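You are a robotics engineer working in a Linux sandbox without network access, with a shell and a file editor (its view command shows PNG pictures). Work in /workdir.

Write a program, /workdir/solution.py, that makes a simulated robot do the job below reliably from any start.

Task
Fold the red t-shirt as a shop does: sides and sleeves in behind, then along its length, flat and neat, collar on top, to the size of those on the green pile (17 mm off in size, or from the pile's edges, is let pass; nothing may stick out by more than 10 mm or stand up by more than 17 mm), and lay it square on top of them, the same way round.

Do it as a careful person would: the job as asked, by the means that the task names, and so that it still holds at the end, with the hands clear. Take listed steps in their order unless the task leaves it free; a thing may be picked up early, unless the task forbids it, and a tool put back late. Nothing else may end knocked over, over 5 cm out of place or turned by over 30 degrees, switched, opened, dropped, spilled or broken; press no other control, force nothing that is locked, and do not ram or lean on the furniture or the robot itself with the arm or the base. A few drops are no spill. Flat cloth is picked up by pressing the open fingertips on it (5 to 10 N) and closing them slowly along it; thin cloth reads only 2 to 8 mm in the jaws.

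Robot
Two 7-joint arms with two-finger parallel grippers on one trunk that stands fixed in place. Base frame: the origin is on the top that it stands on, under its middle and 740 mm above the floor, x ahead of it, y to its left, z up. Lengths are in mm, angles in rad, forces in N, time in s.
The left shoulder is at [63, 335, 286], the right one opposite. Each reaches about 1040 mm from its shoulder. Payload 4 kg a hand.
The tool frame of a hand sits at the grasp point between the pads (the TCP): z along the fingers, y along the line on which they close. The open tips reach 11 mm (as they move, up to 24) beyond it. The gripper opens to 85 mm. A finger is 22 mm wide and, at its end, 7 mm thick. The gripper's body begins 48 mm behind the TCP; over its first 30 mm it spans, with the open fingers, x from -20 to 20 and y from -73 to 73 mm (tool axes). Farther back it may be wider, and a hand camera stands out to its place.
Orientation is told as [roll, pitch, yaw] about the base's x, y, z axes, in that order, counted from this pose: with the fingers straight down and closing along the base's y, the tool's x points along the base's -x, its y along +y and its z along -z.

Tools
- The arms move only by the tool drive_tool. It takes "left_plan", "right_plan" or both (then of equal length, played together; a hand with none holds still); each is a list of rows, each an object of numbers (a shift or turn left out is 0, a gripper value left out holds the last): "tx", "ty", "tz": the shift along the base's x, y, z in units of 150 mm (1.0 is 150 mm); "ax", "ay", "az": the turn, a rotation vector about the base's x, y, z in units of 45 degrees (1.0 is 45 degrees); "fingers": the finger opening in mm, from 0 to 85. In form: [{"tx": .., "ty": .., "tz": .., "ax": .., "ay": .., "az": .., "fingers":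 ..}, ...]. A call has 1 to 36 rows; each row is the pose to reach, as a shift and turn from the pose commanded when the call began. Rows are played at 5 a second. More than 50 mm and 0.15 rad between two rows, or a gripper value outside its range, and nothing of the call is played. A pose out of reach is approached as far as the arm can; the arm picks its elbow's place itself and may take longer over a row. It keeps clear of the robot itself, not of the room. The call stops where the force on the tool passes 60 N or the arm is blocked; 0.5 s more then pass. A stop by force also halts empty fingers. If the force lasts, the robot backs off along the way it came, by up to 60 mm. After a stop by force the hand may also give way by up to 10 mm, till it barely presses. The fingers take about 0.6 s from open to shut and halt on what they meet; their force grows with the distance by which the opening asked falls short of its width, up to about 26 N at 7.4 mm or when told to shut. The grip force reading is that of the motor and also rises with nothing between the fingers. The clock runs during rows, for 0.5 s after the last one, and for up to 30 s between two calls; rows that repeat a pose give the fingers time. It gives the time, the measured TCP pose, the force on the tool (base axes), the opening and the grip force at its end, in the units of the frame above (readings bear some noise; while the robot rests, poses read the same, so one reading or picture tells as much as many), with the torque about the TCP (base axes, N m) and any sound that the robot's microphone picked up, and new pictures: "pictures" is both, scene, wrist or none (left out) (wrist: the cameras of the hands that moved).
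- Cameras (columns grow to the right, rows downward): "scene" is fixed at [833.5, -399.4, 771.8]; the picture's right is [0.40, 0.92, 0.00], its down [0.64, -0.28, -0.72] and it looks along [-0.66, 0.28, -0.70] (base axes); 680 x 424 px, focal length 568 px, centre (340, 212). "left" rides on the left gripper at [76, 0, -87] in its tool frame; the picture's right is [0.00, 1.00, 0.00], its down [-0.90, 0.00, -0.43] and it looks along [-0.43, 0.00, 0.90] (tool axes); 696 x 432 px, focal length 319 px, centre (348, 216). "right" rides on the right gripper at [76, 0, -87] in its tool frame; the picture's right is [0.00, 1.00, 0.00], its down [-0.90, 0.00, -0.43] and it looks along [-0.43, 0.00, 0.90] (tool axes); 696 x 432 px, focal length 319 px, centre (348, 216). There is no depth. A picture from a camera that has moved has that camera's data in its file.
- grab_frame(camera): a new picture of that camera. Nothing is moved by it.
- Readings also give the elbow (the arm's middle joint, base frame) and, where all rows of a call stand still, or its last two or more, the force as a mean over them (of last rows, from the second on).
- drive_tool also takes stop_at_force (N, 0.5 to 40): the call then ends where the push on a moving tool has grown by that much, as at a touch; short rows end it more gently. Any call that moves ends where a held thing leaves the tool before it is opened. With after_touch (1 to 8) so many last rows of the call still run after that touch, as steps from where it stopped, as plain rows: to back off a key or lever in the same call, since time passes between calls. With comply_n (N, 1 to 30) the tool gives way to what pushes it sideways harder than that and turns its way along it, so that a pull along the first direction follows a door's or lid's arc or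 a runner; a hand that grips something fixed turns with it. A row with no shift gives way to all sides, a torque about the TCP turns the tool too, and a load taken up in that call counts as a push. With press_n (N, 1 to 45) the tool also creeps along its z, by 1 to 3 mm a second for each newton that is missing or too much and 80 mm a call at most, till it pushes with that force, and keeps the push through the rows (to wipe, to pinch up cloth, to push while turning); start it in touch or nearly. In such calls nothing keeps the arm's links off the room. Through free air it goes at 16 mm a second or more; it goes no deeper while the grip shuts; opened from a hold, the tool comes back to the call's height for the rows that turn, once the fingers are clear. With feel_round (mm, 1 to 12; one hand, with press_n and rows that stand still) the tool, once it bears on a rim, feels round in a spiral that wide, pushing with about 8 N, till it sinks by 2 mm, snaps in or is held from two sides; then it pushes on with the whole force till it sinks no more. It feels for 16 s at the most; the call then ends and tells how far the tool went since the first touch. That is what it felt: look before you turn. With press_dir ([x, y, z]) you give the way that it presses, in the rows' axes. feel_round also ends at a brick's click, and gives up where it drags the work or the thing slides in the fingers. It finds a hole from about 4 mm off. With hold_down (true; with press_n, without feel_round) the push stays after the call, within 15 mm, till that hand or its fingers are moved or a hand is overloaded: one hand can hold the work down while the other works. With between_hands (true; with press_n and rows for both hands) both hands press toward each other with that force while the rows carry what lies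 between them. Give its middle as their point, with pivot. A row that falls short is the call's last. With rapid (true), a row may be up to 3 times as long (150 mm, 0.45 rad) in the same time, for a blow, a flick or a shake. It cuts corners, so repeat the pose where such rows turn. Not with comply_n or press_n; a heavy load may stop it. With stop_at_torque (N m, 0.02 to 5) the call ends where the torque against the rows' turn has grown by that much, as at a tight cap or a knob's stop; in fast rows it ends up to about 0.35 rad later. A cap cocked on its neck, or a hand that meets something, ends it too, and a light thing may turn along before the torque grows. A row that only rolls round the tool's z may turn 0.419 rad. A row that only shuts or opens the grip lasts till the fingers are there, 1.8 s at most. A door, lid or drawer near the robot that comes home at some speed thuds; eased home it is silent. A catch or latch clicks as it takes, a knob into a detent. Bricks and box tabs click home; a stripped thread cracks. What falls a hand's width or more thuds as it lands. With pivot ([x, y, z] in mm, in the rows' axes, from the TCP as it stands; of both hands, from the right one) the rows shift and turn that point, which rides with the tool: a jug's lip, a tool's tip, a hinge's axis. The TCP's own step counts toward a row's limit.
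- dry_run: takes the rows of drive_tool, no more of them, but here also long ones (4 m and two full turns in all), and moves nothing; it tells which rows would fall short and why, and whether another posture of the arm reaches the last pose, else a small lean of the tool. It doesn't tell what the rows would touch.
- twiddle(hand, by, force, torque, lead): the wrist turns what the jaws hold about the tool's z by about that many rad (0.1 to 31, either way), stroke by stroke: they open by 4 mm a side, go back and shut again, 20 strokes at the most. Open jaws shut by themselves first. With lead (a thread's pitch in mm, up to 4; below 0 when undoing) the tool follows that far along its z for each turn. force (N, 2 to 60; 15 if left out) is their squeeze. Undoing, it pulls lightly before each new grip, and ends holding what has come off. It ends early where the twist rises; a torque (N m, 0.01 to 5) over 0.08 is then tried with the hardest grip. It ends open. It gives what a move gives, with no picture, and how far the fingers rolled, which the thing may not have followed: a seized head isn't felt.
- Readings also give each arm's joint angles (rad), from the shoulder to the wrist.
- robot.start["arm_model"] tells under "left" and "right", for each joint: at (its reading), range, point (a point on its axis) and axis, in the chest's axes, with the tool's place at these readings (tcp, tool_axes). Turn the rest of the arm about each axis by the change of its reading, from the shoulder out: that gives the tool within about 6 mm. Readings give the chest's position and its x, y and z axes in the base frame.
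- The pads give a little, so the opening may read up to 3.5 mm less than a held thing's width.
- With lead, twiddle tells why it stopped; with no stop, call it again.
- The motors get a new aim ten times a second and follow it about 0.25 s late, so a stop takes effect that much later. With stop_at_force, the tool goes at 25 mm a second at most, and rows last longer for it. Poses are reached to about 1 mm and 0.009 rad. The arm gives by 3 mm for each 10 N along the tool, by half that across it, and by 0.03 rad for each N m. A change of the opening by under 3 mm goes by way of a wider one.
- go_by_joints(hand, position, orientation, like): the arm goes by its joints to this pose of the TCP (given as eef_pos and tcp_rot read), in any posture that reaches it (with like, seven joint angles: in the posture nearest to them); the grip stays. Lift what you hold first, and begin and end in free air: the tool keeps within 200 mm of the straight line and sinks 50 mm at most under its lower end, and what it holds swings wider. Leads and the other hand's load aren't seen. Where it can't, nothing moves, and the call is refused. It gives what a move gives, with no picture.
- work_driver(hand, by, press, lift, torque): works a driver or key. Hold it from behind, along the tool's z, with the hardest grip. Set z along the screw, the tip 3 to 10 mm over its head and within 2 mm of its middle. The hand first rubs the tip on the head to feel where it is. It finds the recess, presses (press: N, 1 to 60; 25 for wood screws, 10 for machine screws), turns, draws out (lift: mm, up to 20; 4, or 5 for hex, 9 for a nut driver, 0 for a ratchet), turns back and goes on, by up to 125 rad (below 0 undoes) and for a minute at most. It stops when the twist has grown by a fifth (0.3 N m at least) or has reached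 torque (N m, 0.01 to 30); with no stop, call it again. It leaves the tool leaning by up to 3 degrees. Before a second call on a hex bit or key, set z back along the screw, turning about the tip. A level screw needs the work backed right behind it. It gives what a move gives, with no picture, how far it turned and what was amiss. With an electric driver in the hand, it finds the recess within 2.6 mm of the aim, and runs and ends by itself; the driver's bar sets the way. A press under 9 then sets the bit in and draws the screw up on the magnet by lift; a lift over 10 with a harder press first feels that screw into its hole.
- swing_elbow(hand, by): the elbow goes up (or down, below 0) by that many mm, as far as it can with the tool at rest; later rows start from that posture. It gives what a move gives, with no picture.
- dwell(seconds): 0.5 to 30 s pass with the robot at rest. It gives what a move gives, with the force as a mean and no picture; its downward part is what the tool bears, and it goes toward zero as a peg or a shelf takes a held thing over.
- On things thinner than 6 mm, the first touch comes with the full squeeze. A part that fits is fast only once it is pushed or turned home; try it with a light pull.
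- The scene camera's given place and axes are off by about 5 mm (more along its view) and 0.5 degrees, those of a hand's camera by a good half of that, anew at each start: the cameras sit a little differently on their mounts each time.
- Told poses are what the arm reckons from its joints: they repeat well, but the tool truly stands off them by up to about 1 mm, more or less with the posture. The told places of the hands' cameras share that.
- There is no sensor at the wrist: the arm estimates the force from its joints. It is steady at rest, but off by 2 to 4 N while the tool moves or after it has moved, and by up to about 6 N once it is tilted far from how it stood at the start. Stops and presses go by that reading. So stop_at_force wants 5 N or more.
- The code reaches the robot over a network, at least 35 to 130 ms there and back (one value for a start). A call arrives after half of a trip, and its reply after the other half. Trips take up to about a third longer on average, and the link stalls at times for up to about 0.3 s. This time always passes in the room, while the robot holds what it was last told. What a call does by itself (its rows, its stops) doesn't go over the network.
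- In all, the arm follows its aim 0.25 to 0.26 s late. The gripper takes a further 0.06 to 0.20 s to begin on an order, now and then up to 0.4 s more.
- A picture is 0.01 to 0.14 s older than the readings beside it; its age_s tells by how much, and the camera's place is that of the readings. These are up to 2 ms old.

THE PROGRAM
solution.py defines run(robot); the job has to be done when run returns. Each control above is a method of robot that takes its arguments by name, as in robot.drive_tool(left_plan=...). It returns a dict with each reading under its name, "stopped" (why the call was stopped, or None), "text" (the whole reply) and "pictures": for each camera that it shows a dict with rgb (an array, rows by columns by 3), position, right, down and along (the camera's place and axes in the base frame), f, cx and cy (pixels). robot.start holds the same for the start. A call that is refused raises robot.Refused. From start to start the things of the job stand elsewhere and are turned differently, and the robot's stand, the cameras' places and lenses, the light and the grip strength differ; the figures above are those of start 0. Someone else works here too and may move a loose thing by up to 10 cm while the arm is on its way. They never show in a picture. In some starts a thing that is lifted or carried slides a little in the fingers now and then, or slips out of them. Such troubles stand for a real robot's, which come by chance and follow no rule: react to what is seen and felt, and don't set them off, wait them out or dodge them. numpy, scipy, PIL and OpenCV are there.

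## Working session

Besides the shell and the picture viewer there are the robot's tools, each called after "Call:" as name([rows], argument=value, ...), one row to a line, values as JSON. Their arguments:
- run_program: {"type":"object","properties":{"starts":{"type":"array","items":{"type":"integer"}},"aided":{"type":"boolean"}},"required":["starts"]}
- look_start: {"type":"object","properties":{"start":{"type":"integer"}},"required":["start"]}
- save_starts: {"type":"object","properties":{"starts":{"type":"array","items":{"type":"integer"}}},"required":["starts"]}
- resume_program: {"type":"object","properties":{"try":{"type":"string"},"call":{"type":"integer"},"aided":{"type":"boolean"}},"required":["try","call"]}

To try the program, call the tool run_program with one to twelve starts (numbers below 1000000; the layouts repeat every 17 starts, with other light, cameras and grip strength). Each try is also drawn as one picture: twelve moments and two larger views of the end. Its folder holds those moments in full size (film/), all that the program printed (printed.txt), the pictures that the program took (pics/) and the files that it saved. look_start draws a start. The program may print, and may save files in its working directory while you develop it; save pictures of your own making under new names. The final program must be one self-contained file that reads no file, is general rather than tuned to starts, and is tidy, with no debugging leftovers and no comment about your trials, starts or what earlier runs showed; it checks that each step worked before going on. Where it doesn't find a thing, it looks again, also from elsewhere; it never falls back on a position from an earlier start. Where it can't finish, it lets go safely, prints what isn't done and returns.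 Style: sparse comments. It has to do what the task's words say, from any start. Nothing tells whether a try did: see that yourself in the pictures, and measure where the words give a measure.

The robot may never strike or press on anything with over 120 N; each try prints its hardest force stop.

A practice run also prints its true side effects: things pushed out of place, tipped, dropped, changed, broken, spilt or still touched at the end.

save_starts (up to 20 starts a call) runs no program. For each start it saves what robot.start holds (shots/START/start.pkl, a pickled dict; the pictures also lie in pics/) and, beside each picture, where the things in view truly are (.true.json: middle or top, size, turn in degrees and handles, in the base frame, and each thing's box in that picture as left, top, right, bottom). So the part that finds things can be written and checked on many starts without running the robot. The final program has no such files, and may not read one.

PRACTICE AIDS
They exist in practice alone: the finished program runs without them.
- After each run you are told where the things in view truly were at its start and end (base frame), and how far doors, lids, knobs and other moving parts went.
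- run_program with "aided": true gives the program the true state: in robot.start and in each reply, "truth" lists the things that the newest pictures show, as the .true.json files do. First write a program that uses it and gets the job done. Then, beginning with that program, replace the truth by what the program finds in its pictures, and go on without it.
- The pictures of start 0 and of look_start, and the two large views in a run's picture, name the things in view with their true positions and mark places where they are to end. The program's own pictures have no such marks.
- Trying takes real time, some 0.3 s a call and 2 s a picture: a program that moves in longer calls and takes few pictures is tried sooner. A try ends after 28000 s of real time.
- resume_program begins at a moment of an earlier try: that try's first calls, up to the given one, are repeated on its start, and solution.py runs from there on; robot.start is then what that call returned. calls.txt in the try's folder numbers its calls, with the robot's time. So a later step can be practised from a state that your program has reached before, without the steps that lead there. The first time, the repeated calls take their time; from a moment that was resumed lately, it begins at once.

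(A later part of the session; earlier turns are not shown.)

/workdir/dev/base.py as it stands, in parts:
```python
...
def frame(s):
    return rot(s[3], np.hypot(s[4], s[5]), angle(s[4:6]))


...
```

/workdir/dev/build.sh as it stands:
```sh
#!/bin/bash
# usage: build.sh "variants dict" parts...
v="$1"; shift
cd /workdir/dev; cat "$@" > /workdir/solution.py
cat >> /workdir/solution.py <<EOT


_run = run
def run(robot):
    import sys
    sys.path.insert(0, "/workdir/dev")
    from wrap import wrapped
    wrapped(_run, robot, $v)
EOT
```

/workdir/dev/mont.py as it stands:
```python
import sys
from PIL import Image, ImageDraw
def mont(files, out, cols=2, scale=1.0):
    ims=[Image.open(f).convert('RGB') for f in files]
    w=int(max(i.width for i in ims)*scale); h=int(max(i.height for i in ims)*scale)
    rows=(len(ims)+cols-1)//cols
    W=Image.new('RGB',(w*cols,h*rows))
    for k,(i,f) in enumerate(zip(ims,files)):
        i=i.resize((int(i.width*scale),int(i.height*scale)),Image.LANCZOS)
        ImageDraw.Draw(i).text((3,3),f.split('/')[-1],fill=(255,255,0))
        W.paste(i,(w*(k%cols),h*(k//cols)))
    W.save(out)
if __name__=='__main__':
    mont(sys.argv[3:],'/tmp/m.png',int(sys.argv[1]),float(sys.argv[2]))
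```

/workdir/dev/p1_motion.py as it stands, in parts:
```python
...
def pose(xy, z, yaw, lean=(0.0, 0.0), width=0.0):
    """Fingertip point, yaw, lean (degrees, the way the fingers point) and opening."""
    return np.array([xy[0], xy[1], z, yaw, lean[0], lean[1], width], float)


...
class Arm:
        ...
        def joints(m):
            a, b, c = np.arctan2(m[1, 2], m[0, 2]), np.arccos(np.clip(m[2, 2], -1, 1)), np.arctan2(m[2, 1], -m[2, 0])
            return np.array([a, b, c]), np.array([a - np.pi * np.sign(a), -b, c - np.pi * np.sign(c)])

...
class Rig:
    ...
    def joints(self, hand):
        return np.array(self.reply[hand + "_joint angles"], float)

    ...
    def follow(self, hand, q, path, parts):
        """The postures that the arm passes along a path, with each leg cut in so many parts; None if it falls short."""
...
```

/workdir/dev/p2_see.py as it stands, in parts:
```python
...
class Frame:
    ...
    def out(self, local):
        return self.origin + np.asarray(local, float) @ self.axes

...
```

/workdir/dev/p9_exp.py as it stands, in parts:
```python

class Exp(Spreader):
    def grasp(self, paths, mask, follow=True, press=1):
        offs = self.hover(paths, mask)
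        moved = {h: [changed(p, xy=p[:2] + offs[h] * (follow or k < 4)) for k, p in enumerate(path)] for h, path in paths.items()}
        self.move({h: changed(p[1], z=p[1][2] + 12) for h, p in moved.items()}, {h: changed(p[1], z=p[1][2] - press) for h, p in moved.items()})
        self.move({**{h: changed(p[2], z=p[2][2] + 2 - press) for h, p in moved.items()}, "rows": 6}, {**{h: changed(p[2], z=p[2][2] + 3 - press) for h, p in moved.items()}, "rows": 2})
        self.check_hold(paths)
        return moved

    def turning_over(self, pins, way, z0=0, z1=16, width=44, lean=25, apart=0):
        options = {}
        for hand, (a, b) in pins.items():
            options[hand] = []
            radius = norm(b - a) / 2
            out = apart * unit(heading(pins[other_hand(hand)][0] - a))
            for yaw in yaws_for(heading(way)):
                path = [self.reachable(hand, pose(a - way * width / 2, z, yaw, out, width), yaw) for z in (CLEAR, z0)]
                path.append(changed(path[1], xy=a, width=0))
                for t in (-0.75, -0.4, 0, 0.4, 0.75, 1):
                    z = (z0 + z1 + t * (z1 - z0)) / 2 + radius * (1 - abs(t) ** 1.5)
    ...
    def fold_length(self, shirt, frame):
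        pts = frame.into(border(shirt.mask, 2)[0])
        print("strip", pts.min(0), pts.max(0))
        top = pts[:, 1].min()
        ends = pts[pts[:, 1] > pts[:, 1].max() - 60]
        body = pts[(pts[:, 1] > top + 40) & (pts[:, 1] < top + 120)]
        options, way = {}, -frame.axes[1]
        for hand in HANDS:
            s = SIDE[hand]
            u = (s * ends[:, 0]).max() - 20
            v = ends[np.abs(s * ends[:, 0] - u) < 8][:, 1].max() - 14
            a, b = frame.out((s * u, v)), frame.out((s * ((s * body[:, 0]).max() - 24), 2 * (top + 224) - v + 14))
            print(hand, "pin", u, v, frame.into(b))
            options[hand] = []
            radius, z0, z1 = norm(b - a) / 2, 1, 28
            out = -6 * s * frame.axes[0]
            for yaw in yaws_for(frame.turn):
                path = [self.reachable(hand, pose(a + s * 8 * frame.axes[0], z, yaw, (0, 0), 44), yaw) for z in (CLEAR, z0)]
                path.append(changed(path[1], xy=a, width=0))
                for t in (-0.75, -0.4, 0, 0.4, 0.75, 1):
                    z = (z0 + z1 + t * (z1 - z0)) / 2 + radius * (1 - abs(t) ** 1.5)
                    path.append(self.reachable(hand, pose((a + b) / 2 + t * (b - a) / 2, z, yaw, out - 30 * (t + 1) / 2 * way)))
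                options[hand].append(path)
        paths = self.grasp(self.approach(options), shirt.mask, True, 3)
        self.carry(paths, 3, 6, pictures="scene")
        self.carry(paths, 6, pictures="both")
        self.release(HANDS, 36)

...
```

View /tmp/m.png

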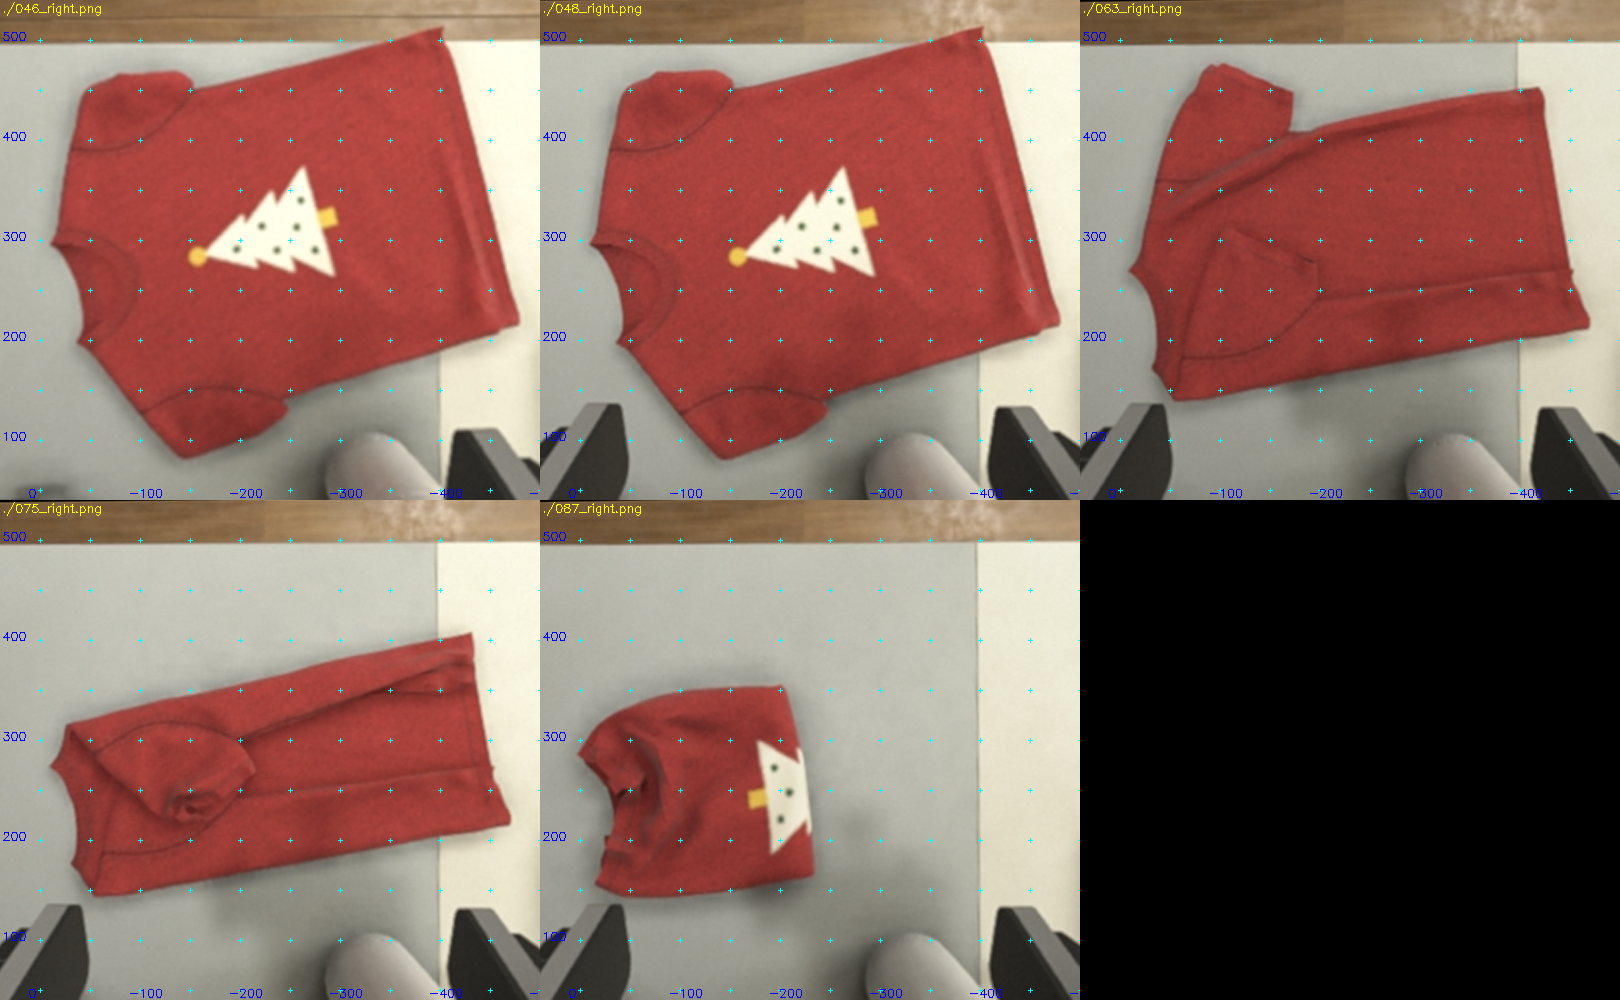

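```bash
cd /workdir/runs/014_start26; tail -8 calls.txt | cut -c1-400; cat printed.txt | tail -5; ls pics/*.png | tail -8; cat pics/$(ls pics | grep left.json | tail -1)
```

```text
64 235.0 s go_by_joints
65 241.4 s go_by_joints
66 246.0 s go_by_joints
67 247.1 s drive_tool
68 248.4 s drive_tool
69 250.6 s drive_tool
70 252.7 s drive_tool
71 256.2 s drive_tool
    ~~~~~~~~~~~^^^^^^
  File "solution.py", line 289, in settle
    raise Trouble("a move fell short: %s" % self.reply["stopped"])
<run_path>.Trouble: a move fell short: stopped in row 14 (left hand): the arm was blocked (upper arm on something outside); the commanded pose is now the measured one

pics/093_left.png
pics/093_right.png
pics/096_left.png
pics/096_right.png
pics/096_scene.png
pics/097_left.png
pics/097_right.png
pics/097_scene.png
{"position": [386.2, 146.4, 345.1], "right": [-0.9823, -0.186, -0.0207], "down": [-0.175, 0.8741, 0.4531], "along": [-0.0662, 0.4487, -0.8912], "f": 318.8, "cx": 348.0, "cy": 216.0, "age_s": 0.081}
```

View /workdir/runs/014_start26/film.png

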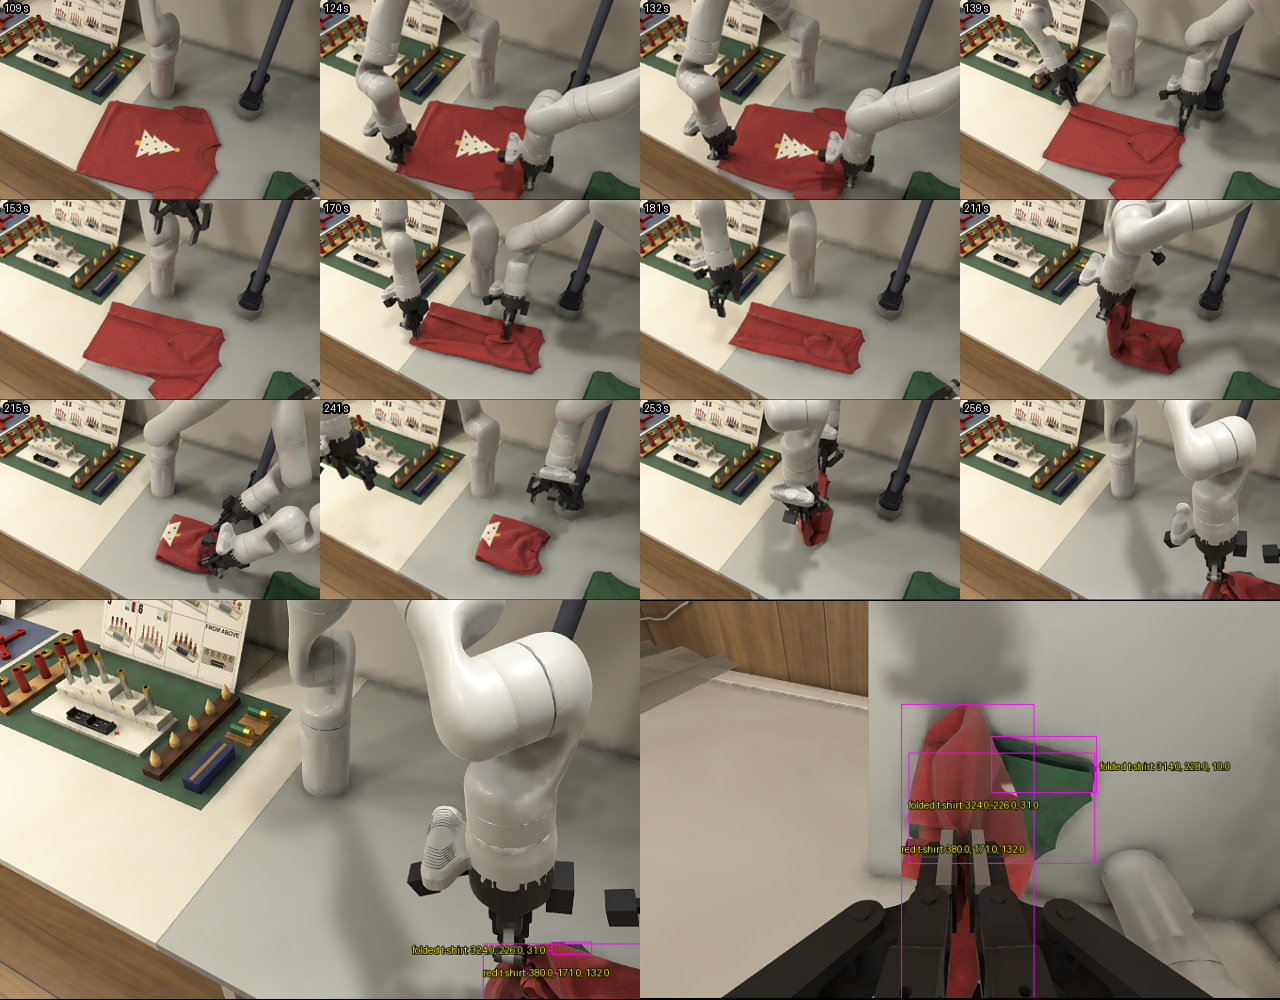

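```bash
cd /workdir/dev; python - <<'E'
s=open('p9_exp.py').read()
s=s.replace('''            u = (s * ends[:, 0]).max() - 20
''','''            u = (s * ends[:, 0]).max() - 20
''')
s=s.replace("pose(a + s * 8 * frame.axes[0], z, yaw, (0, 0), 44)","pose(a + s * 17 * frame.axes[0], z, yaw, (0, 0), 34)")
s=s.replace("frame.out((s * ((s * body[:, 0]).max() - 24), 2 * (top + 224) - v + 14))","frame.out((s * ((s * body[:, 0]).max() - 12), 2 * (top + 228) - v + 20))")
s=s.replace('''class Exp(Spreader):
''','''class Exp(Spreader):
    def play(self, rows, pictures=None):
        q = {h: self.joints(h) for h in rows}
        try:
            return super().play(rows, pictures)
        finally:
            for h in rows:
                qs = self.follow(h, q[h], rows[h], 2)
                if qs is not None and np.abs(qs[-1] - self.joints(h)).max() > 0.08:
                    print("   Q", h, "from", np.round(q[h], 2).tolist(), "model", np.round(qs[-1], 2).tolist(), "real", np.round(self.joints(h), 2).tolist())

''')
open('p9_exp.py','w').write(s)
E
./build.sh "{26:dict(steps='l')}" p1_motion.py p2_see.py p3_hands.py p4_spread.py p9_exp.py
```

```text
(no output)
```

Call:
resume_program(try="014_start26", call=52, aided=true)

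```text
start 26: the program ran to its end; ended at 229 s after 13 calls; force stops 0; side effects: none; picture: runs/015_start26/film.png
truly, at the start (base frame, mm): red t-shirt middle [282.0, -39.0, 26.0], its own corners (two of the hem, then the upper outer ends) [[265.0, -30.0, 1.0], [291.0, -92.0, 1.0], [308.0, -130.0, 5.0], [226.0, 42.0, 1.0]], the middle of its top edge [267.0, -153.0, 1.0], 24% lying open; folded t-shirt middle [324.0, 226.0, 31.0], turned 85.0 degrees; folded t-shirt middle [314.0, 228.0, 10.0], turned 82.0 degrees; battery cover middle [147.0, -550.0, 16.0], turned 180.0 degrees
truly, at the end (base frame, mm): red t-shirt middle [251.0, -136.0, 13.0], its own corners (two of the hem, then the upper outer ends) [[280.0, -42.0, 31.0], [194.0, -54.0, 32.0], [310.0, -98.0, 5.0], [226.0, -130.0, 24.0]], the middle of its top edge [233.0, -28.0, 2.0], 28% lying open; folded t-shirt middle [324.0, 226.0, 31.0], turned 85.0 degrees; folded t-shirt middle [314.0, 228.0, 10.0], turned 82.0 degrees
```

```bash
cd /workdir/runs/015_start26; grep -v "go_by" log.txt | cut -c1-190 | head -75; cd pics; ls *.png | tr '\n' ' '; python /workdir/dev/mont.py 3 0.8 $(ls *.png | tail -5) ../film/11*
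```

```text
approach clear 75 {'right': array([ 1.1, -0.4,  0. ,  1.9,  0.3,  1.5, -1.1])}
#2 drive t189.8 r2 | r [227, -209, 402] F[1, 0, -1] w85.2/0 pics:right
creased [227.5 -20.4] 190.56147769814254 0.799446406892315 [-101.5   -0. ] [ 93.6 441.9]
strip [-101.5   -0. ] [ 93.6 441.9]
left pin 81.51595532891204 423.03157795742567 [-79.9  52.9]
right pin 73.57939707613855 426.88621843261046 [80.3 49.1]
approach clear 16 {'left': array([ 1.1,  1.1, -0. ,  0.7, -0.2,  1. ,  0.4]), 'right': array([-0.8,  0. ,  0. ,  2.4, -0.1,  0.7,  2.6])}
      T [[372, -431, 10], [270, -452, 8], [311, -101, 8], [228, -137, 26]] neck [232.0, -32.0, 2.0] top 30.0 open 0.54 {}
#5 drive t208.4 r14 | l [400, -408, 77] F[-1, 1, -1] w33.6/0 | r [218, -463, 79] F[0, 2, 3] w34.4/0 pics:right,left
   Q right from [-0.71, 0.05, 0.05, 2.4, -0.06, 0.74, 2.56] model [-0.86, 0.41, 0.05, 2.38, -0.26, 0.62, 2.9] real [-0.94, 0.41, -0.05, 2.38, -0.2, 0.61, 2.82]
drift {'left': array([ 4., -4.]), 'right': array([-3., -1.])}
#6 drive t209.7 r18 | l [405, -415, 29] F[-2, 0, 6] w34.0/1 | r [216, -464, 26] F[2, 3, 16] w36.0/3
      T [[376, -436, 9], [270, -452, 7], [311, -101, 8], [228, -137, 26]] neck [232.0, -32.0, 2.0] top 30.0 open 0.55 {}
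   Q right from [-0.94, 0.41, -0.05, 2.38, -0.2, 0.61, 2.82] model [-0.97, 0.61, -0.08, 2.42, -0.23, 0.37, 2.88] real [-1.08, 0.61, -0.21, 2.41, -0.05, 0.37, 2.7]
#7 drive t211.9 r28 | l [390, -418, 30] F[1, 0, 5] w3.2/6 | r [231, -462, 27] F[-5, -1, 15] w4.0/4
      T [[375, -436, 9], [269, -454, 7], [311, -101, 8], [228, -138, 26]] neck [232.0, -32.0, 2.0] top 30.0 open 0.54 {}
#8 drive t214.5 r38 | l [356, -237, 223] F[-1, 0, -1] w2.4/4 | r [189, -264, 226] F[1, 0, 0] w2.4/24 pics:scene
      T [[335, -259, 191], [235, -274, 193], [311, -101, 8], [228, -137, 26]] neck [232.0, -32.0, 2.0] top 211.0 open 0.32 {}
#9 drive t217.6 r51 | l [320, -49, 49] F[0, -1, -1] w2.4/4 | r [150, -73, 48] F[1, -1, 2] w2.4/24 pics:scene,right,left
      T [[299, -72, 36], [185, -61, 34], [310, -98, 5], [226, -129, 23]] neck [233.0, -28.0, 2.0] top 38.0 open 0.27 {}
#10 drive t220.2 r61 | l [320, -29, 151] F[-1, 1, -3] w85.2/0 | r [142, -54, 151] F[2, 0, 1] w85.2/0
      T [[280, -42, 31], [194, -54, 32], [310, -98, 5], [226, -130, 24]] neck [233.0, -28.0, 2.0] top 45.0 open 0.28 {}
approach clear 77 {'right': array([ 1.1, -0.4,  0. ,  1.9,  0.3,  1.5, -1.1]), 'left': array([ 0.3,  0.4,  0. ,  1.3, -0. ,  1.5,  0.2])}
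#13 drive t228.7 r67 | r [227, -209, 402] F[0, 0, 0] w85.2/0 pics:right
078_right.png 080_right.png 084_left.png 084_right.png 087_scene.png 088_left.png 088_right.png 088_scene.png 092_right.png 
```

View /tmp/m.png

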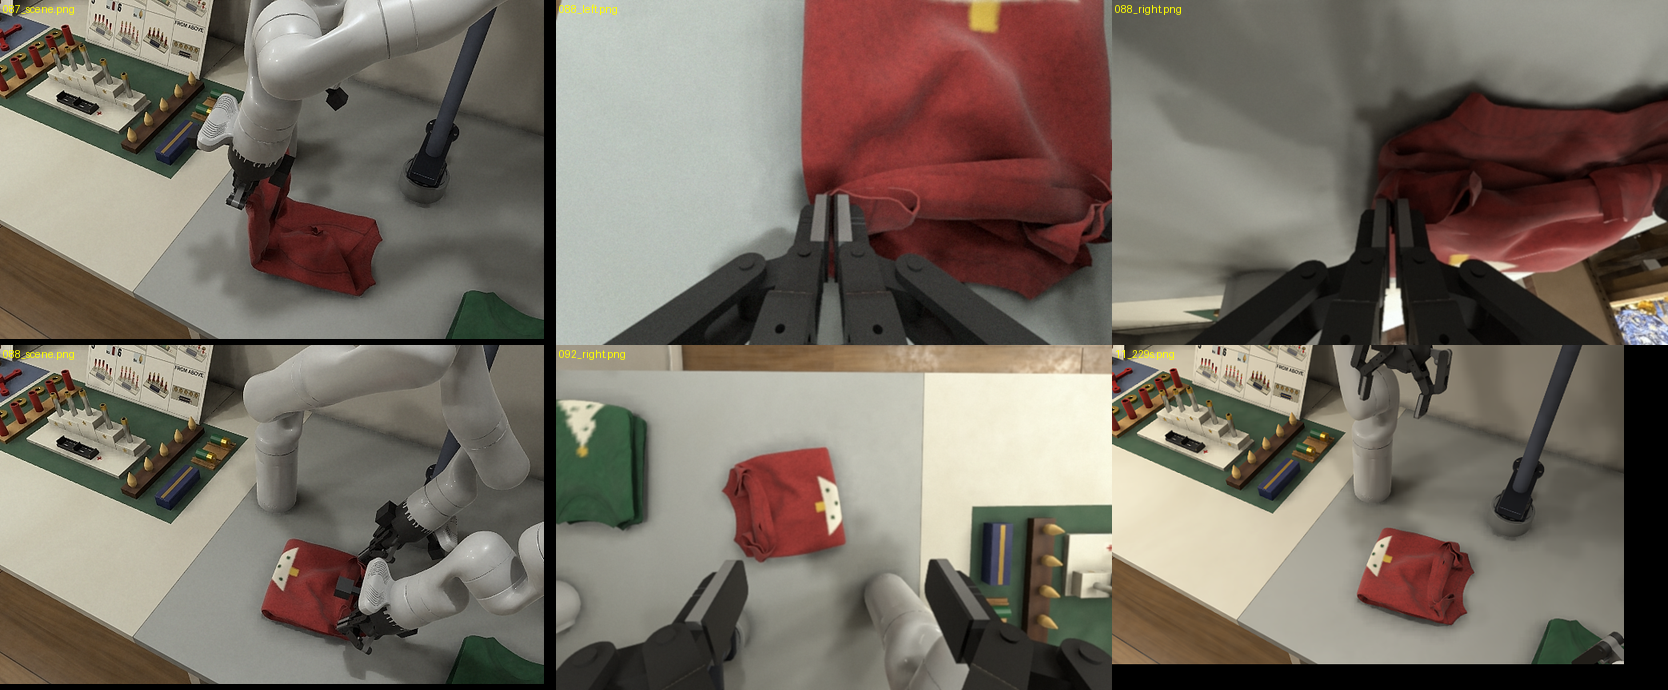

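```bash
cd /workdir; ls; ls dev runs | head -120; wc -l dev/*.py
```

```text
dev
pics
runs
shots
solution.py
start0
dev:
__pycache__
base.py
build.sh
diag.py
kin.py
lib.py
mock.py
mont.py
onpile.py
p1_motion.py
p2_see.py
p3_exp.py
p3_hands.py
p4_spread.py
p9_exp.py
p9_roll.py
p9_valley.py
piles.py
sumlog.sh
surveys.py
t1.py
t2.py
t3.py
t4.py
t5.py
t6.py
tops.py
viz.py
wrap.py

runs:
002_start7
003_start0
004_start7
005_start0
005_start12
005_start16
005_start7
006_start1
006_start10
006_start11
006_start13
006_start14
006_start2
006_start3
006_start4
006_start5
006_start6
006_start8
006_start9
007_start12
007_start14
007_start16
007_start2
007_start4
007_start6
007_start7
007_start9
008_start17
008_start18
008_start19
008_start20
008_start21
008_start22
008_start23
008_start24
008_start25
008_start26
008_start27
008_start28
009_start26
010_start26
011_start26
012_start19
013_start26
014_start26
015_start26
   162 dev/base.py
    18 dev/diag.py
    52 dev/kin.py
   548 dev/lib.py
    64 dev/mock.py
    14 dev/mont.py
    10 dev/onpile.py
   342 dev/p1_motion.py
   214 dev/p2_see.py
   115 dev/p3_exp.py
    95 dev/p3_hands.py
   116 dev/p4_spread.py
   171 dev/p9_exp.py
    85 dev/p9_roll.py
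   119 dev/p9_valley.py
     8 dev/piles.py
    17 dev/surveys.py
    17 dev/t1.py
    14 dev/t2.py
    15 dev/t3.py
    17 dev/t4.py
    30 dev/t5.py
    23 dev/t6.py
     7 dev/tops.py
    34 dev/viz.py
    45 dev/wrap.py
  2352 total
```

```bash
cd /workdir/dev; cat p1_motion.py p3_hands.py
```

```text
"""Spreads a crumpled t-shirt, folds it as a shop does and lays it on the pile."""
import itertools

import cv2
import numpy as np
from scipy import ndimage, optimize
from scipy.spatial.transform import Rotation

HANDS = ("left", "right")
DOWN = np.diag([-1.0, 1.0, -1.0])
TIP = 24.0                          # shut fingertips beyond the TCP
ROOM_LEFT, ROOM_BACK = 440.0, -190.0  # the arms stay inside these planes
STEP, TURN = 47.0, 8.0              # mm and degrees in one row
CLEAR = 130.0                       # fingertip height for free travel


class Trouble(Exception):
    """A step did not work; the job goes on from a fresh look."""


# ---------------------------------------------------------------- geometry

def unit(deg):
    return np.array([np.cos(np.radians(deg)), np.sin(np.radians(deg))])


def heading(v):
    return np.degrees(np.arctan2(v[1], v[0]))


def nearest(deg, to, period=360.0):
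    return to + (deg - to + period / 2) % period - period / 2


def norm(v):
    return np.linalg.norm(v, axis=-1)


def spin(axis, rad):
    x, y, z = axis
    k = np.array([[0, -z, y], [z, 0, -x], [-y, x, 0]])
    return np.eye(3) + np.sin(rad) * k + (1 - np.cos(rad)) * k @ k


def pose(xy, z, yaw, lean=(0.0, 0.0), width=0.0):
    """Fingertip point, yaw, lean (degrees, the way the fingers point) and opening."""
    return np.array([xy[0], xy[1], z, yaw, lean[0], lean[1], width], float)


def tilt(lean):
    size = norm(lean)
    return spin(np.array([lean[1], -lean[0], 0]) / size, np.radians(size)) if size > 1e-9 else np.eye(3)


def tool(p):
    axes = tilt(p[4:6]) @ spin((0, 0, 1), np.radians(p[3])) @ DOWN
    return p[:3] - TIP * axes[:, 2], axes


def changed(p, xy=None, z=None, yaw=None, lean=None, width=None):
    p = p.copy()
    for where, value in ((slice(0, 2), xy), (2, z), (3, yaw), (slice(4, 6), lean), (6, width)):
        if value is not None:
            p[where] = value
    return p


def rows_through(start, marks):
    """Rows for the hands from `start` through marks, each {hand: pose} with an optional "rows" or "step"."""
    rows = {h: [] for h in start}
    last = dict(start)
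    for mark in marks:
        goal = {h: mark.get(h, last[h]) for h in start}
        n = mark.get("rows", 1)
        for h in start:
            shift = norm(tool(goal[h])[0] - tool(last[h])[0])
            n = max(n, shift / mark.get("step", STEP), norm(goal[h][3:6] - last[h][3:6]) / TURN)
        n = int(np.ceil(n - 1e-6))
        for h in start:
            rows[h] += [last[h] + (goal[h] - last[h]) * (i + 1) / n for i in range(n)]
        last = goal
    return rows


# ---------------------------------------------------------------- arms

class Arm:
    """Kinematics and a ball model of one arm."""
    LINKS = ((0, 1, (0.25, 0.5, 0.75), 52), (0, 1, (1.0,), 70), (1, 2, (0.25, 0.5, 0.75), 52), (1, 2, (1.0,), 58),
             (2, 3, (0.18, 0.36, 0.54, 0.7), 47))
    ON_TOOL = np.array([[68, 0, -90, 27], [52, 0, -160, 44], [-48, 0, -95, 27], [0, 30, -45, 28], [0, -30, -45, 28], [0, 0, 0, 22]], float)

    def __init__(self, start, hand):
        model = start["arm_model"][hand]
        chest = np.array(start["chest position"])
        self.at, self.limit = np.array(model["at"]), np.array(model["range"])
        self.points = np.array(model["point"]) + chest
        self.axes = np.array(model["axis"]) / norm(np.array(model["axis"]))[:, None]
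        self.tcp, self.tool_axes = np.array(model["tcp"]) + chest, np.array(model["tool_axes"]).T
        tcp, self.upright, points, axes = self.forward(np.zeros(7))
        self.sign = np.sign(axes[:, 1] + axes[:, 2])
        self.shoulder = np.r_[points[0, :2], points[1, 2]]
        self.upper, self.fore, self.hand = np.diff([points[1, 2], points[3, 2], points[5, 2], tcp[2]])

    def forward(self, q):
        turn, shift, points, axes = np.eye(3), np.zeros(3), [], []
        for point, axis, angle in zip(self.points, self.axes, q - self.at):
            points.append(turn @ point + shift)
            axes.append(turn @ axis)
            turn = turn @ spin(axis, angle)
            shift = points[-1] - turn @ point
        return turn @ self.tcp + shift, turn @ self.tool_axes, np.array(points), np.array(axes)

    def solve(self, q, p):
        """The least joint motion from q to pose p, as the arm itself moves; None if it falls short."""
        goal, goal_axes = tool(p)
        for _ in range(14):
            tcp, frame, points, axes = self.forward(q)
            d = goal_axes @ frame.T
            miss = np.r_[(goal - tcp) / 300, (d - d.T)[(2, 0, 1), (1, 2, 0)] / 2]
            if np.abs(miss).max() < 3e-3:
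                return q
            jac = np.vstack([np.cross(axes, tcp - points).T / 300, axes.T])
            move = jac.T @ np.linalg.solve(jac @ jac.T + 1e-3 * np.eye(6), miss)
            q = q + move * min(1, 0.3 / np.abs(move).max())
        return None

    def posture(self, p, swivel):
        """Joint angles at pose p with the elbow `swivel` degrees off its highest place."""
        tcp, frame = tool(p)
        reach = tcp - self.hand * frame[:, 2] - self.shoulder
        far = norm(reach)
        along = (far ** 2 + self.upper ** 2 - self.fore ** 2) / (2 * far)
        if abs(along) >= self.upper:
            return None
        reach /= far
        up = np.array([0, 0, 1]) - reach[2] * reach
        up = spin(reach, np.radians(swivel)) @ up / norm(up)
        elbow = along * reach + np.sqrt(self.upper ** 2 - along ** 2) * up
        u, v = elbow / self.upper, (far * reach - elbow) / self.fore
        hinge = np.cross(u, v) / norm(np.cross(u, v))

        def joints(m):
            a, b, c = np.arctan2(m[1, 2], m[0, 2]), np.arccos(np.clip(m[2, 2], -1, 1)), np.arctan2(m[2, 1], -m[2, 0])
            return np.array([a, b, c]), np.array([a - np.pi * np.sign(a), -b, c - np.pi * np.sign(c)])

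        first = min(joints(np.c_[np.cross(hinge, u), hinge, u]), key=lambda j: abs(j[0]) + abs(j[2]))
        last = min(joints(np.c_[np.cross(hinge, v), hinge, v].T @ frame @ self.upright.T), key=lambda j: abs(j[0]))
        return self.solve(self.sign * np.r_[first, np.arccos(u @ v), last], p)

    def balls(self, q):
        tcp, frame, points, _ = self.forward(q)
        knots = (points[1], points[3], points[5], tcp)
        balls = [np.r_[knots[a] + t * (knots[b] - knots[a]), r] for a, b, ts, r in self.LINKS for t in ts]
        return np.vstack([balls, np.c_[tcp + self.ON_TOOL[:, :3] @ frame.T, self.ON_TOOL[:, 3]]])

    def column(self):
        return np.array([[*self.shoulder[:2], z, r] for z, r in ((20, 48), (80, 48), (140, 48), (200, 52), (280, 66))])

    def slack(self, q):
        """Room left in the joints, in mm-like units."""
        return 300 * (np.minimum(q - self.limit[:, 0], self.limit[:, 1] - q).min() - 0.05)


def gap(a, b):
    """Least distance between two sets of balls, row by row."""
    return (norm(a[..., :, None, :3] - b[..., None, :, :3]) - a[..., :, None, 3] - b[..., None, :, 3]).min()


class Rig:
    """Both arms: plans postures that keep clear of the room and of each other, and plays rows."""

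    def __init__(self, robot):
        self.robot, self.reply = robot, robot.start
        self.arm = {h: Arm(robot.start, h) for h in HANDS}
        mast = [[0, 0, 40, 55], [-60, 0, 70, 45]] + [[0, 0, z, 22] for z in range(100, 1000, 40)]
        self.trunk = np.vstack([mast] + [a.column() for a in self.arm.values()])
        self.pose = {h: self.measured(h) for h in HANDS}

    def joints(self, hand):
        return np.array(self.reply[hand + "_joint angles"], float)

    def width(self, hand):
        return self.reply[hand + "_width"]

    def measured(self, hand, like=None):
        frame = Rotation.from_euler("xyz", self.reply[hand + "_tcp_rot"]).as_matrix() @ DOWN
        lean = np.degrees(np.arccos(np.clip(-frame[2, 2], -1, 1))) * unit(heading(frame[:, 2]))
        yaw = heading((tilt(lean).T @ frame @ DOWN)[:, 0])
        tip = np.array(self.reply[hand + "_eef_pos"]) + TIP * frame[:, 2]
        if like is None:
            return pose(tip, tip[2], yaw, lean, min(85, self.width(hand)))
        return pose(tip, tip[2], nearest(yaw, like[3]), lean, like[6])

    def reachable(self, hand, p, along=None):
        """p with the nearest lean (changed only along that heading, if given) that suits the arm's elbow and wrist."""
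        arm, steps = self.arm[hand], np.arange(-90, 91, 2.0)
        extra = np.stack(np.meshgrid(steps, steps), -1).reshape(-1, 2) if along is None else steps[:, None] * unit(along)
        lean = p[4:6] + extra
        size = np.radians(norm(lean))
        way = np.c_[np.radians(lean) * np.sinc(size / np.pi)[:, None], -np.cos(size)]
        wrist = p[:3] - (arm.hand + TIP) * way - arm.shoulder
        far = norm(wrist)[:, None]
        up = (0, 0, 1) - wrist * wrist[:, 2:] / far ** 2
        part = np.clip((far ** 2 + arm.upper ** 2 - arm.fore ** 2) / (2 * far), -arm.upper, arm.upper)
        fore = wrist * (1 - part / far) - np.sqrt(arm.upper ** 2 - part ** 2) * up / norm(up)[:, None]
        good = ((far[:, 0] > 276) & (far[:, 0] < 700) & (size < np.radians(56)) & ((fore * way).sum(1) > -0.25 * arm.fore)
                & (wrist[:, :2] @ unit(heading(p[:2] - arm.shoulder[:2])) > 120))
        return changed(p, lean=lean[np.argmin(norm(extra) + 1e3 * ~good)])

    def room(self, hand, qs):
        """Balls along a run of postures, and the least clearance to joint ends, walls and trunk."""
        arm = self.arm[hand]
        balls = np.array([arm.balls(q) for q in qs])
        return balls, min(min(arm.slack(q) for q in qs) + 10, gap(balls[:, 2:], self.trunk[None]),
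                          (ROOM_LEFT - balls[:, 1:, 1] - balls[:, 1:, 3]).min(), (balls[..., 0] - balls[..., 3] - ROOM_BACK).min())

    def follow(self, hand, q, path, parts):
        """The postures that the arm passes along a path, with each leg cut in so many parts; None if it falls short."""
        qs = []
        for p in path[:1] + [a + (b - a) * (k + 1) / parts for a, b in zip(path, path[1:]) for k in range(parts)]:
            q = self.arm[hand].solve(q, p)
            if q is None:
                return None
            qs.append(q)
        return np.array(qs)

    def choose(self, options, fixed=()):
        """For each hand one of its paths (all equally long) and a first posture, with the most clearance.

        Hands in `fixed` keep their present posture. Returns the clearance and {hand: (index of the path, posture)}.
        """
        found = {}
        for hand, paths in options.items():
            runs = []
            for i, path in enumerate(paths):
                for swivel in (0,) if hand in fixed else (0, -18, 18, -36, 36, -55, 55):
                    q = self.joints(hand) if hand in fixed else self.arm[hand].posture(path[0], swivel)
                    qs = None if q is None else self.follow(hand, q, path, 3)
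                    if qs is not None:
                        balls, clear = self.room(hand, qs)
                        twist = np.maximum(np.abs(qs[:, (0, 2)]) - 1.5, 0).max()
                        cost = 0.12 * abs(swivel) + 1.5 * np.abs(q - self.joints(hand)).max() + 2 * i + 25 * twist
                        runs.append((clear, cost, i, q, balls, qs[-1]))
            found[hand] = []
            for clear, cost, i, q, balls, last in sorted(runs, key=lambda f: f[1] - min(f[0], 40))[:7]:
                fine = self.follow(hand, q, paths[i], 8) if len(paths[i]) > 1 else [last]
                if fine is not None:
                    found[hand].append((clear - 60 * max(np.abs(fine[-1] - last).max() - 0.15, 0), cost, i, q, balls))
        best = (-1e9, -1e9, None)
        for combo in itertools.product(*found.values()):
            clear = min(f[0] for f in combo)
            if len(combo) == 2:
                clear = min(clear, gap(combo[0][4], combo[1][4]))
            score = min(clear, 12) * 5 + min(clear, 40) - sum(f[1] for f in combo)
            if score > best[0]:
                best = (score, clear, {h: f[2:4] for h, f in zip(found, combo)})
        return best[1:]

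    def play(self, rows, pictures=None, exact=True):
        """Plays rows; raises Trouble where the robot stops or falls short."""
        count = len(next(iter(rows.values())))
        for first in range(0, count, 36):
            call = {}
            for hand in rows:
                tcp0, frame0 = tool(self.pose[hand])
                plan = []
                for i, p in enumerate(rows[hand][first:first + 36]):
                    tcp, frame = tool(p)
                    shift = (tcp - tcp0) / 150
                    turn = Rotation.from_matrix(frame @ frame0.T).as_rotvec() / (np.pi / 4)
                    plan.append(dict(zip(("tx", "ty", "tz", "ax", "ay", "az", "fingers"), map(float, np.r_[shift, turn, np.clip(p[6], 0, 85)]))))
                call[hand + "_plan"] = plan
                self.pose[hand] = p.copy()
            if pictures and first + 36 >= count:
                call["pictures"] = pictures
            self.reply = self.robot.drive_tool(**call)
            self.settle(rows)
        return self.reply

    def settle(self, hands):
        short = False
        for hand in hands:
            now = self.measured(hand, self.pose[hand])
            off = norm(now[:3] - self.pose[hand][:3]) > 14 or norm(now[3:6] - self.pose[hand][3:6]) > 5
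            if off or self.reply["stopped"]:
                self.pose[hand], short = now, True
        if short:
            raise Trouble("a move fell short: %s" % self.reply["stopped"])

    def move(self, *marks, pictures=None):
        hands = [h for h in HANDS if any(h in m for m in marks)]
        return self.play(rows_through({h: self.pose[h] for h in hands}, marks), pictures)

    def swing_clearance(self, hand, q0, q1, other):
        qs = [q0 + (q1 - q0) * t for t in np.linspace(0, 1, 11)]
        balls, clear = self.room(hand, qs[1:])
        low = (balls[:, -1, 2] - 90).min()
        return min(clear, low, gap(balls, other[None]))

    def travel(self, goals):
        """Takes empty hands by their joints to {hand: (pose, posture)}, in an order and by ways that are clear."""
        low = {h: self.reachable(h, changed(self.pose[h], z=CLEAR)) for h in goals if self.pose[h][2] < CLEAR - 15}
        if low:
            self.move(low)
        now = {h: self.joints(h) for h in HANDS}
        plans = []
        for order in itertools.permutations(goals):
            for via in itertools.chain(*(itertools.combinations(order, n) for n in range(len(order) + 1))):
                legs = [(h, *self.rest(h)) for h in via] + [(h, *goals[h]) for h in order]
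                q, clear = dict(now), 25.0
                for hand, _, to in legs:
                    other = other_hand(hand)
                    clear = min(clear, self.swing_clearance(hand, q[hand], to, self.arm[other].balls(q[other])))
                    q[hand] = to
                plans.append((min(clear, 5) * 10 + clear - 25 * len(via), legs))
                if clear > 5 and not via:
                    break
        for hand, p, q in max(plans, key=lambda plan: plan[0])[1]:
            self.swing(hand, p, q)

    def swing(self, hand, p, q):
        if np.abs(q - self.joints(hand)).max() > 0.03:
            tcp, frame = tool(p)
            try:
                self.reply = self.robot.go_by_joints(hand=hand, position=tcp.tolist(), like=q.tolist(),
                                                     orientation=Rotation.from_matrix(frame @ DOWN).as_euler("xyz").tolist())
            except self.robot.Refused as why:
                raise Trouble("no way for the %s arm: %s" % (hand, why))
            self.pose[hand] = changed(p, width=self.pose[hand][6])
            self.settle([hand])
        else:
            self.pose[hand][3] = nearest(self.pose[hand][3], p[3])

    def rest(self, hand):
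        """A pose and posture out of the other arm's way."""
        p = pose((520, 190), 300, 150) if hand == "left" else pose((440, -500), 280, 180)
        return p, self.arm[hand].posture(p, 0)


def other_hand(hand):
    return HANDS[hand == "left"]


# ---------------------------------------------------------------- handling cloth

class Hands(Rig):
    """Looks, pinches, carries and lets go."""

    def approach(self, options, fixed=(), view_of=None):
        """Chooses among the paths and takes the free hands to their beginning; an idle hand stays or gets out of the way."""
        clear, paths, goals = self.plan(options, fixed, view_of)
        print("approach clear %.0f" % clear, {h: g[1] for h, g in goals.items()})
        if clear < -12:
            raise Trouble("out of reach")
        self.travel(goals)
        return paths

    def plan(self, options, fixed=(), view_of=None):
        n = len(next(iter(options.values()))[0])
        idle = [h for h in HANDS if h not in options]
        trial = dict(options, **{h: [[self.pose[h]] * n] for h in idle})
        clear, chosen = self.choose(trial, list(fixed) + idle)
        if idle and idle[0] not in fixed:
            balls = self.arm[idle[0]].balls(self.joints(idle[0]))
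            if clear < 25 or view_of is not None and (norm(balls[:, :2] - view_of) - balls[:, 3] < 330 - 0.3 * balls[:, 2]).any():
                trial[idle.pop()] = [[self.rest(other_hand(*options))[0]] * n]
                clear, chosen = self.choose(trial, fixed)
        if chosen is None:
            return -1e9, None, {}
        paths = {h: trial[h][chosen[h][0]] for h in trial}
        return clear, {h: paths[h] for h in options}, {h: (paths[h][0], chosen[h][1]) for h in paths if h not in fixed and h not in idle}

    def seen_by(self, hand, z):
        picture = self.reply["pictures"][hand]
        balls = [self.arm[h].balls(self.joints(h))[:4 if h == hand else None] for h in HANDS]
        return Map(picture, z, hidden_by(picture, np.vstack(balls + [self.trunk]), self.pose[hand][6]))

    def look(self, hand, xy, z, yaws=(180,), plane=4.0, fixed=()):
        """A view straight down from a camera about 120 mm over fingertips at this place."""
        paths = [[self.reachable(hand, pose(xy, z, yaw, -20 * unit(yaw), 85))] for yaw in yaws]
        self.approach({hand: paths}, fixed, np.asarray(xy) + (70, 0))
        self.move({hand: changed(self.pose[hand], width=85), "rows": 1 if self.width(hand) > 80 else 5}, pictures="wrist")
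        return self.seen_by(hand, plane)

    def hover(self, paths, mask):
        """Comes down over the pinches (each path's second pose) and tells how far off the cloth lies there."""
        over = {h: changed(p[1], z=p[1][2] + 55) for h, p in paths.items()}
        self.move(over, over, pictures="wrist")
        offs = {h: drift(mask, self.seen_by(h, p[1][2] + 4), p[1][:2]) for h, p in paths.items()}
        print("drift", offs)
        if any(off is None for off in offs.values()):
            raise Trouble("the shirt is no longer where it was seen")
        return offs

    def pinch(self, spots, press=1.0):
        self.move({h: changed(p, z=p[2] + 10) for h, p in spots.items()}, {h: changed(p, z=p[2] - press) for h, p in spots.items()})
        self.move({**{h: changed(p, z=p[2] - press + 2, width=0) for h, p in spots.items()}, "rows": 5},
                  {**{h: changed(p, z=p[2] - press + 3, width=0) for h, p in spots.items()}, "rows": 2})
        self.check_hold(spots)

    def take(self, paths, mask):
        offs = self.hover(paths, mask)
        self.pinch({h: changed(p[1], xy=p[1][:2] + offs[h]) for h, p in paths.items()})
        return offs

    def check_hold(self, hands):
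        for hand in hands:
            if self.width(hand) < 0.8:
                raise Trouble("no cloth in the %s hand" % hand)

    def carry(self, paths, first, last=None, pictures=None):
        self.move(*({h: changed(p, width=0) for h, p in zip(paths, poses)} for poses in list(zip(*paths.values()))[first:last]), pictures=pictures)
        self.check_hold(paths)

    def release(self, hands, width=36):
        at = {h: self.pose[h] for h in hands}
        back = {h: changed(p, xy=p[:2] - 40 * tool(p)[1][:2, 2], z=p[2] + 45, width=width) for h, p in at.items()}
        self.move({**{h: changed(p, z=p[2] + 1, width=width) for h, p in at.items()}, "rows": 2},
                  {**{h: changed(p, z=p[2] + 2, width=width) for h, p in at.items()}, "rows": 2}, back,
                  {h: self.reachable(h, changed(p, z=max(CLEAR, p[2]), width=85)) for h, p in back.items()})

    def let_go(self):
        """Lowers whatever the hands still hold and opens them."""
        shut = [h for h in HANDS if self.pose[h][6] < 20 or self.pose[h][2] < CLEAR - 15]
        held = {h: self.reachable(h, changed(self.pose[h], z=75)) for h in shut if 0.8 < self.width(h) < 25 and self.pose[h][2] > 90}
        for step in (lambda: held and self.move(held), lambda: shut and self.release(shut)):
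            try:
                step()
            except Trouble as trouble:
                print(trouble)


def yaws_for(closing):
    """The hand's yaws at which the fingers close along this heading."""
    first = nearest(closing + 90, 180, 180)
    return first, first - 180, first + 180
```

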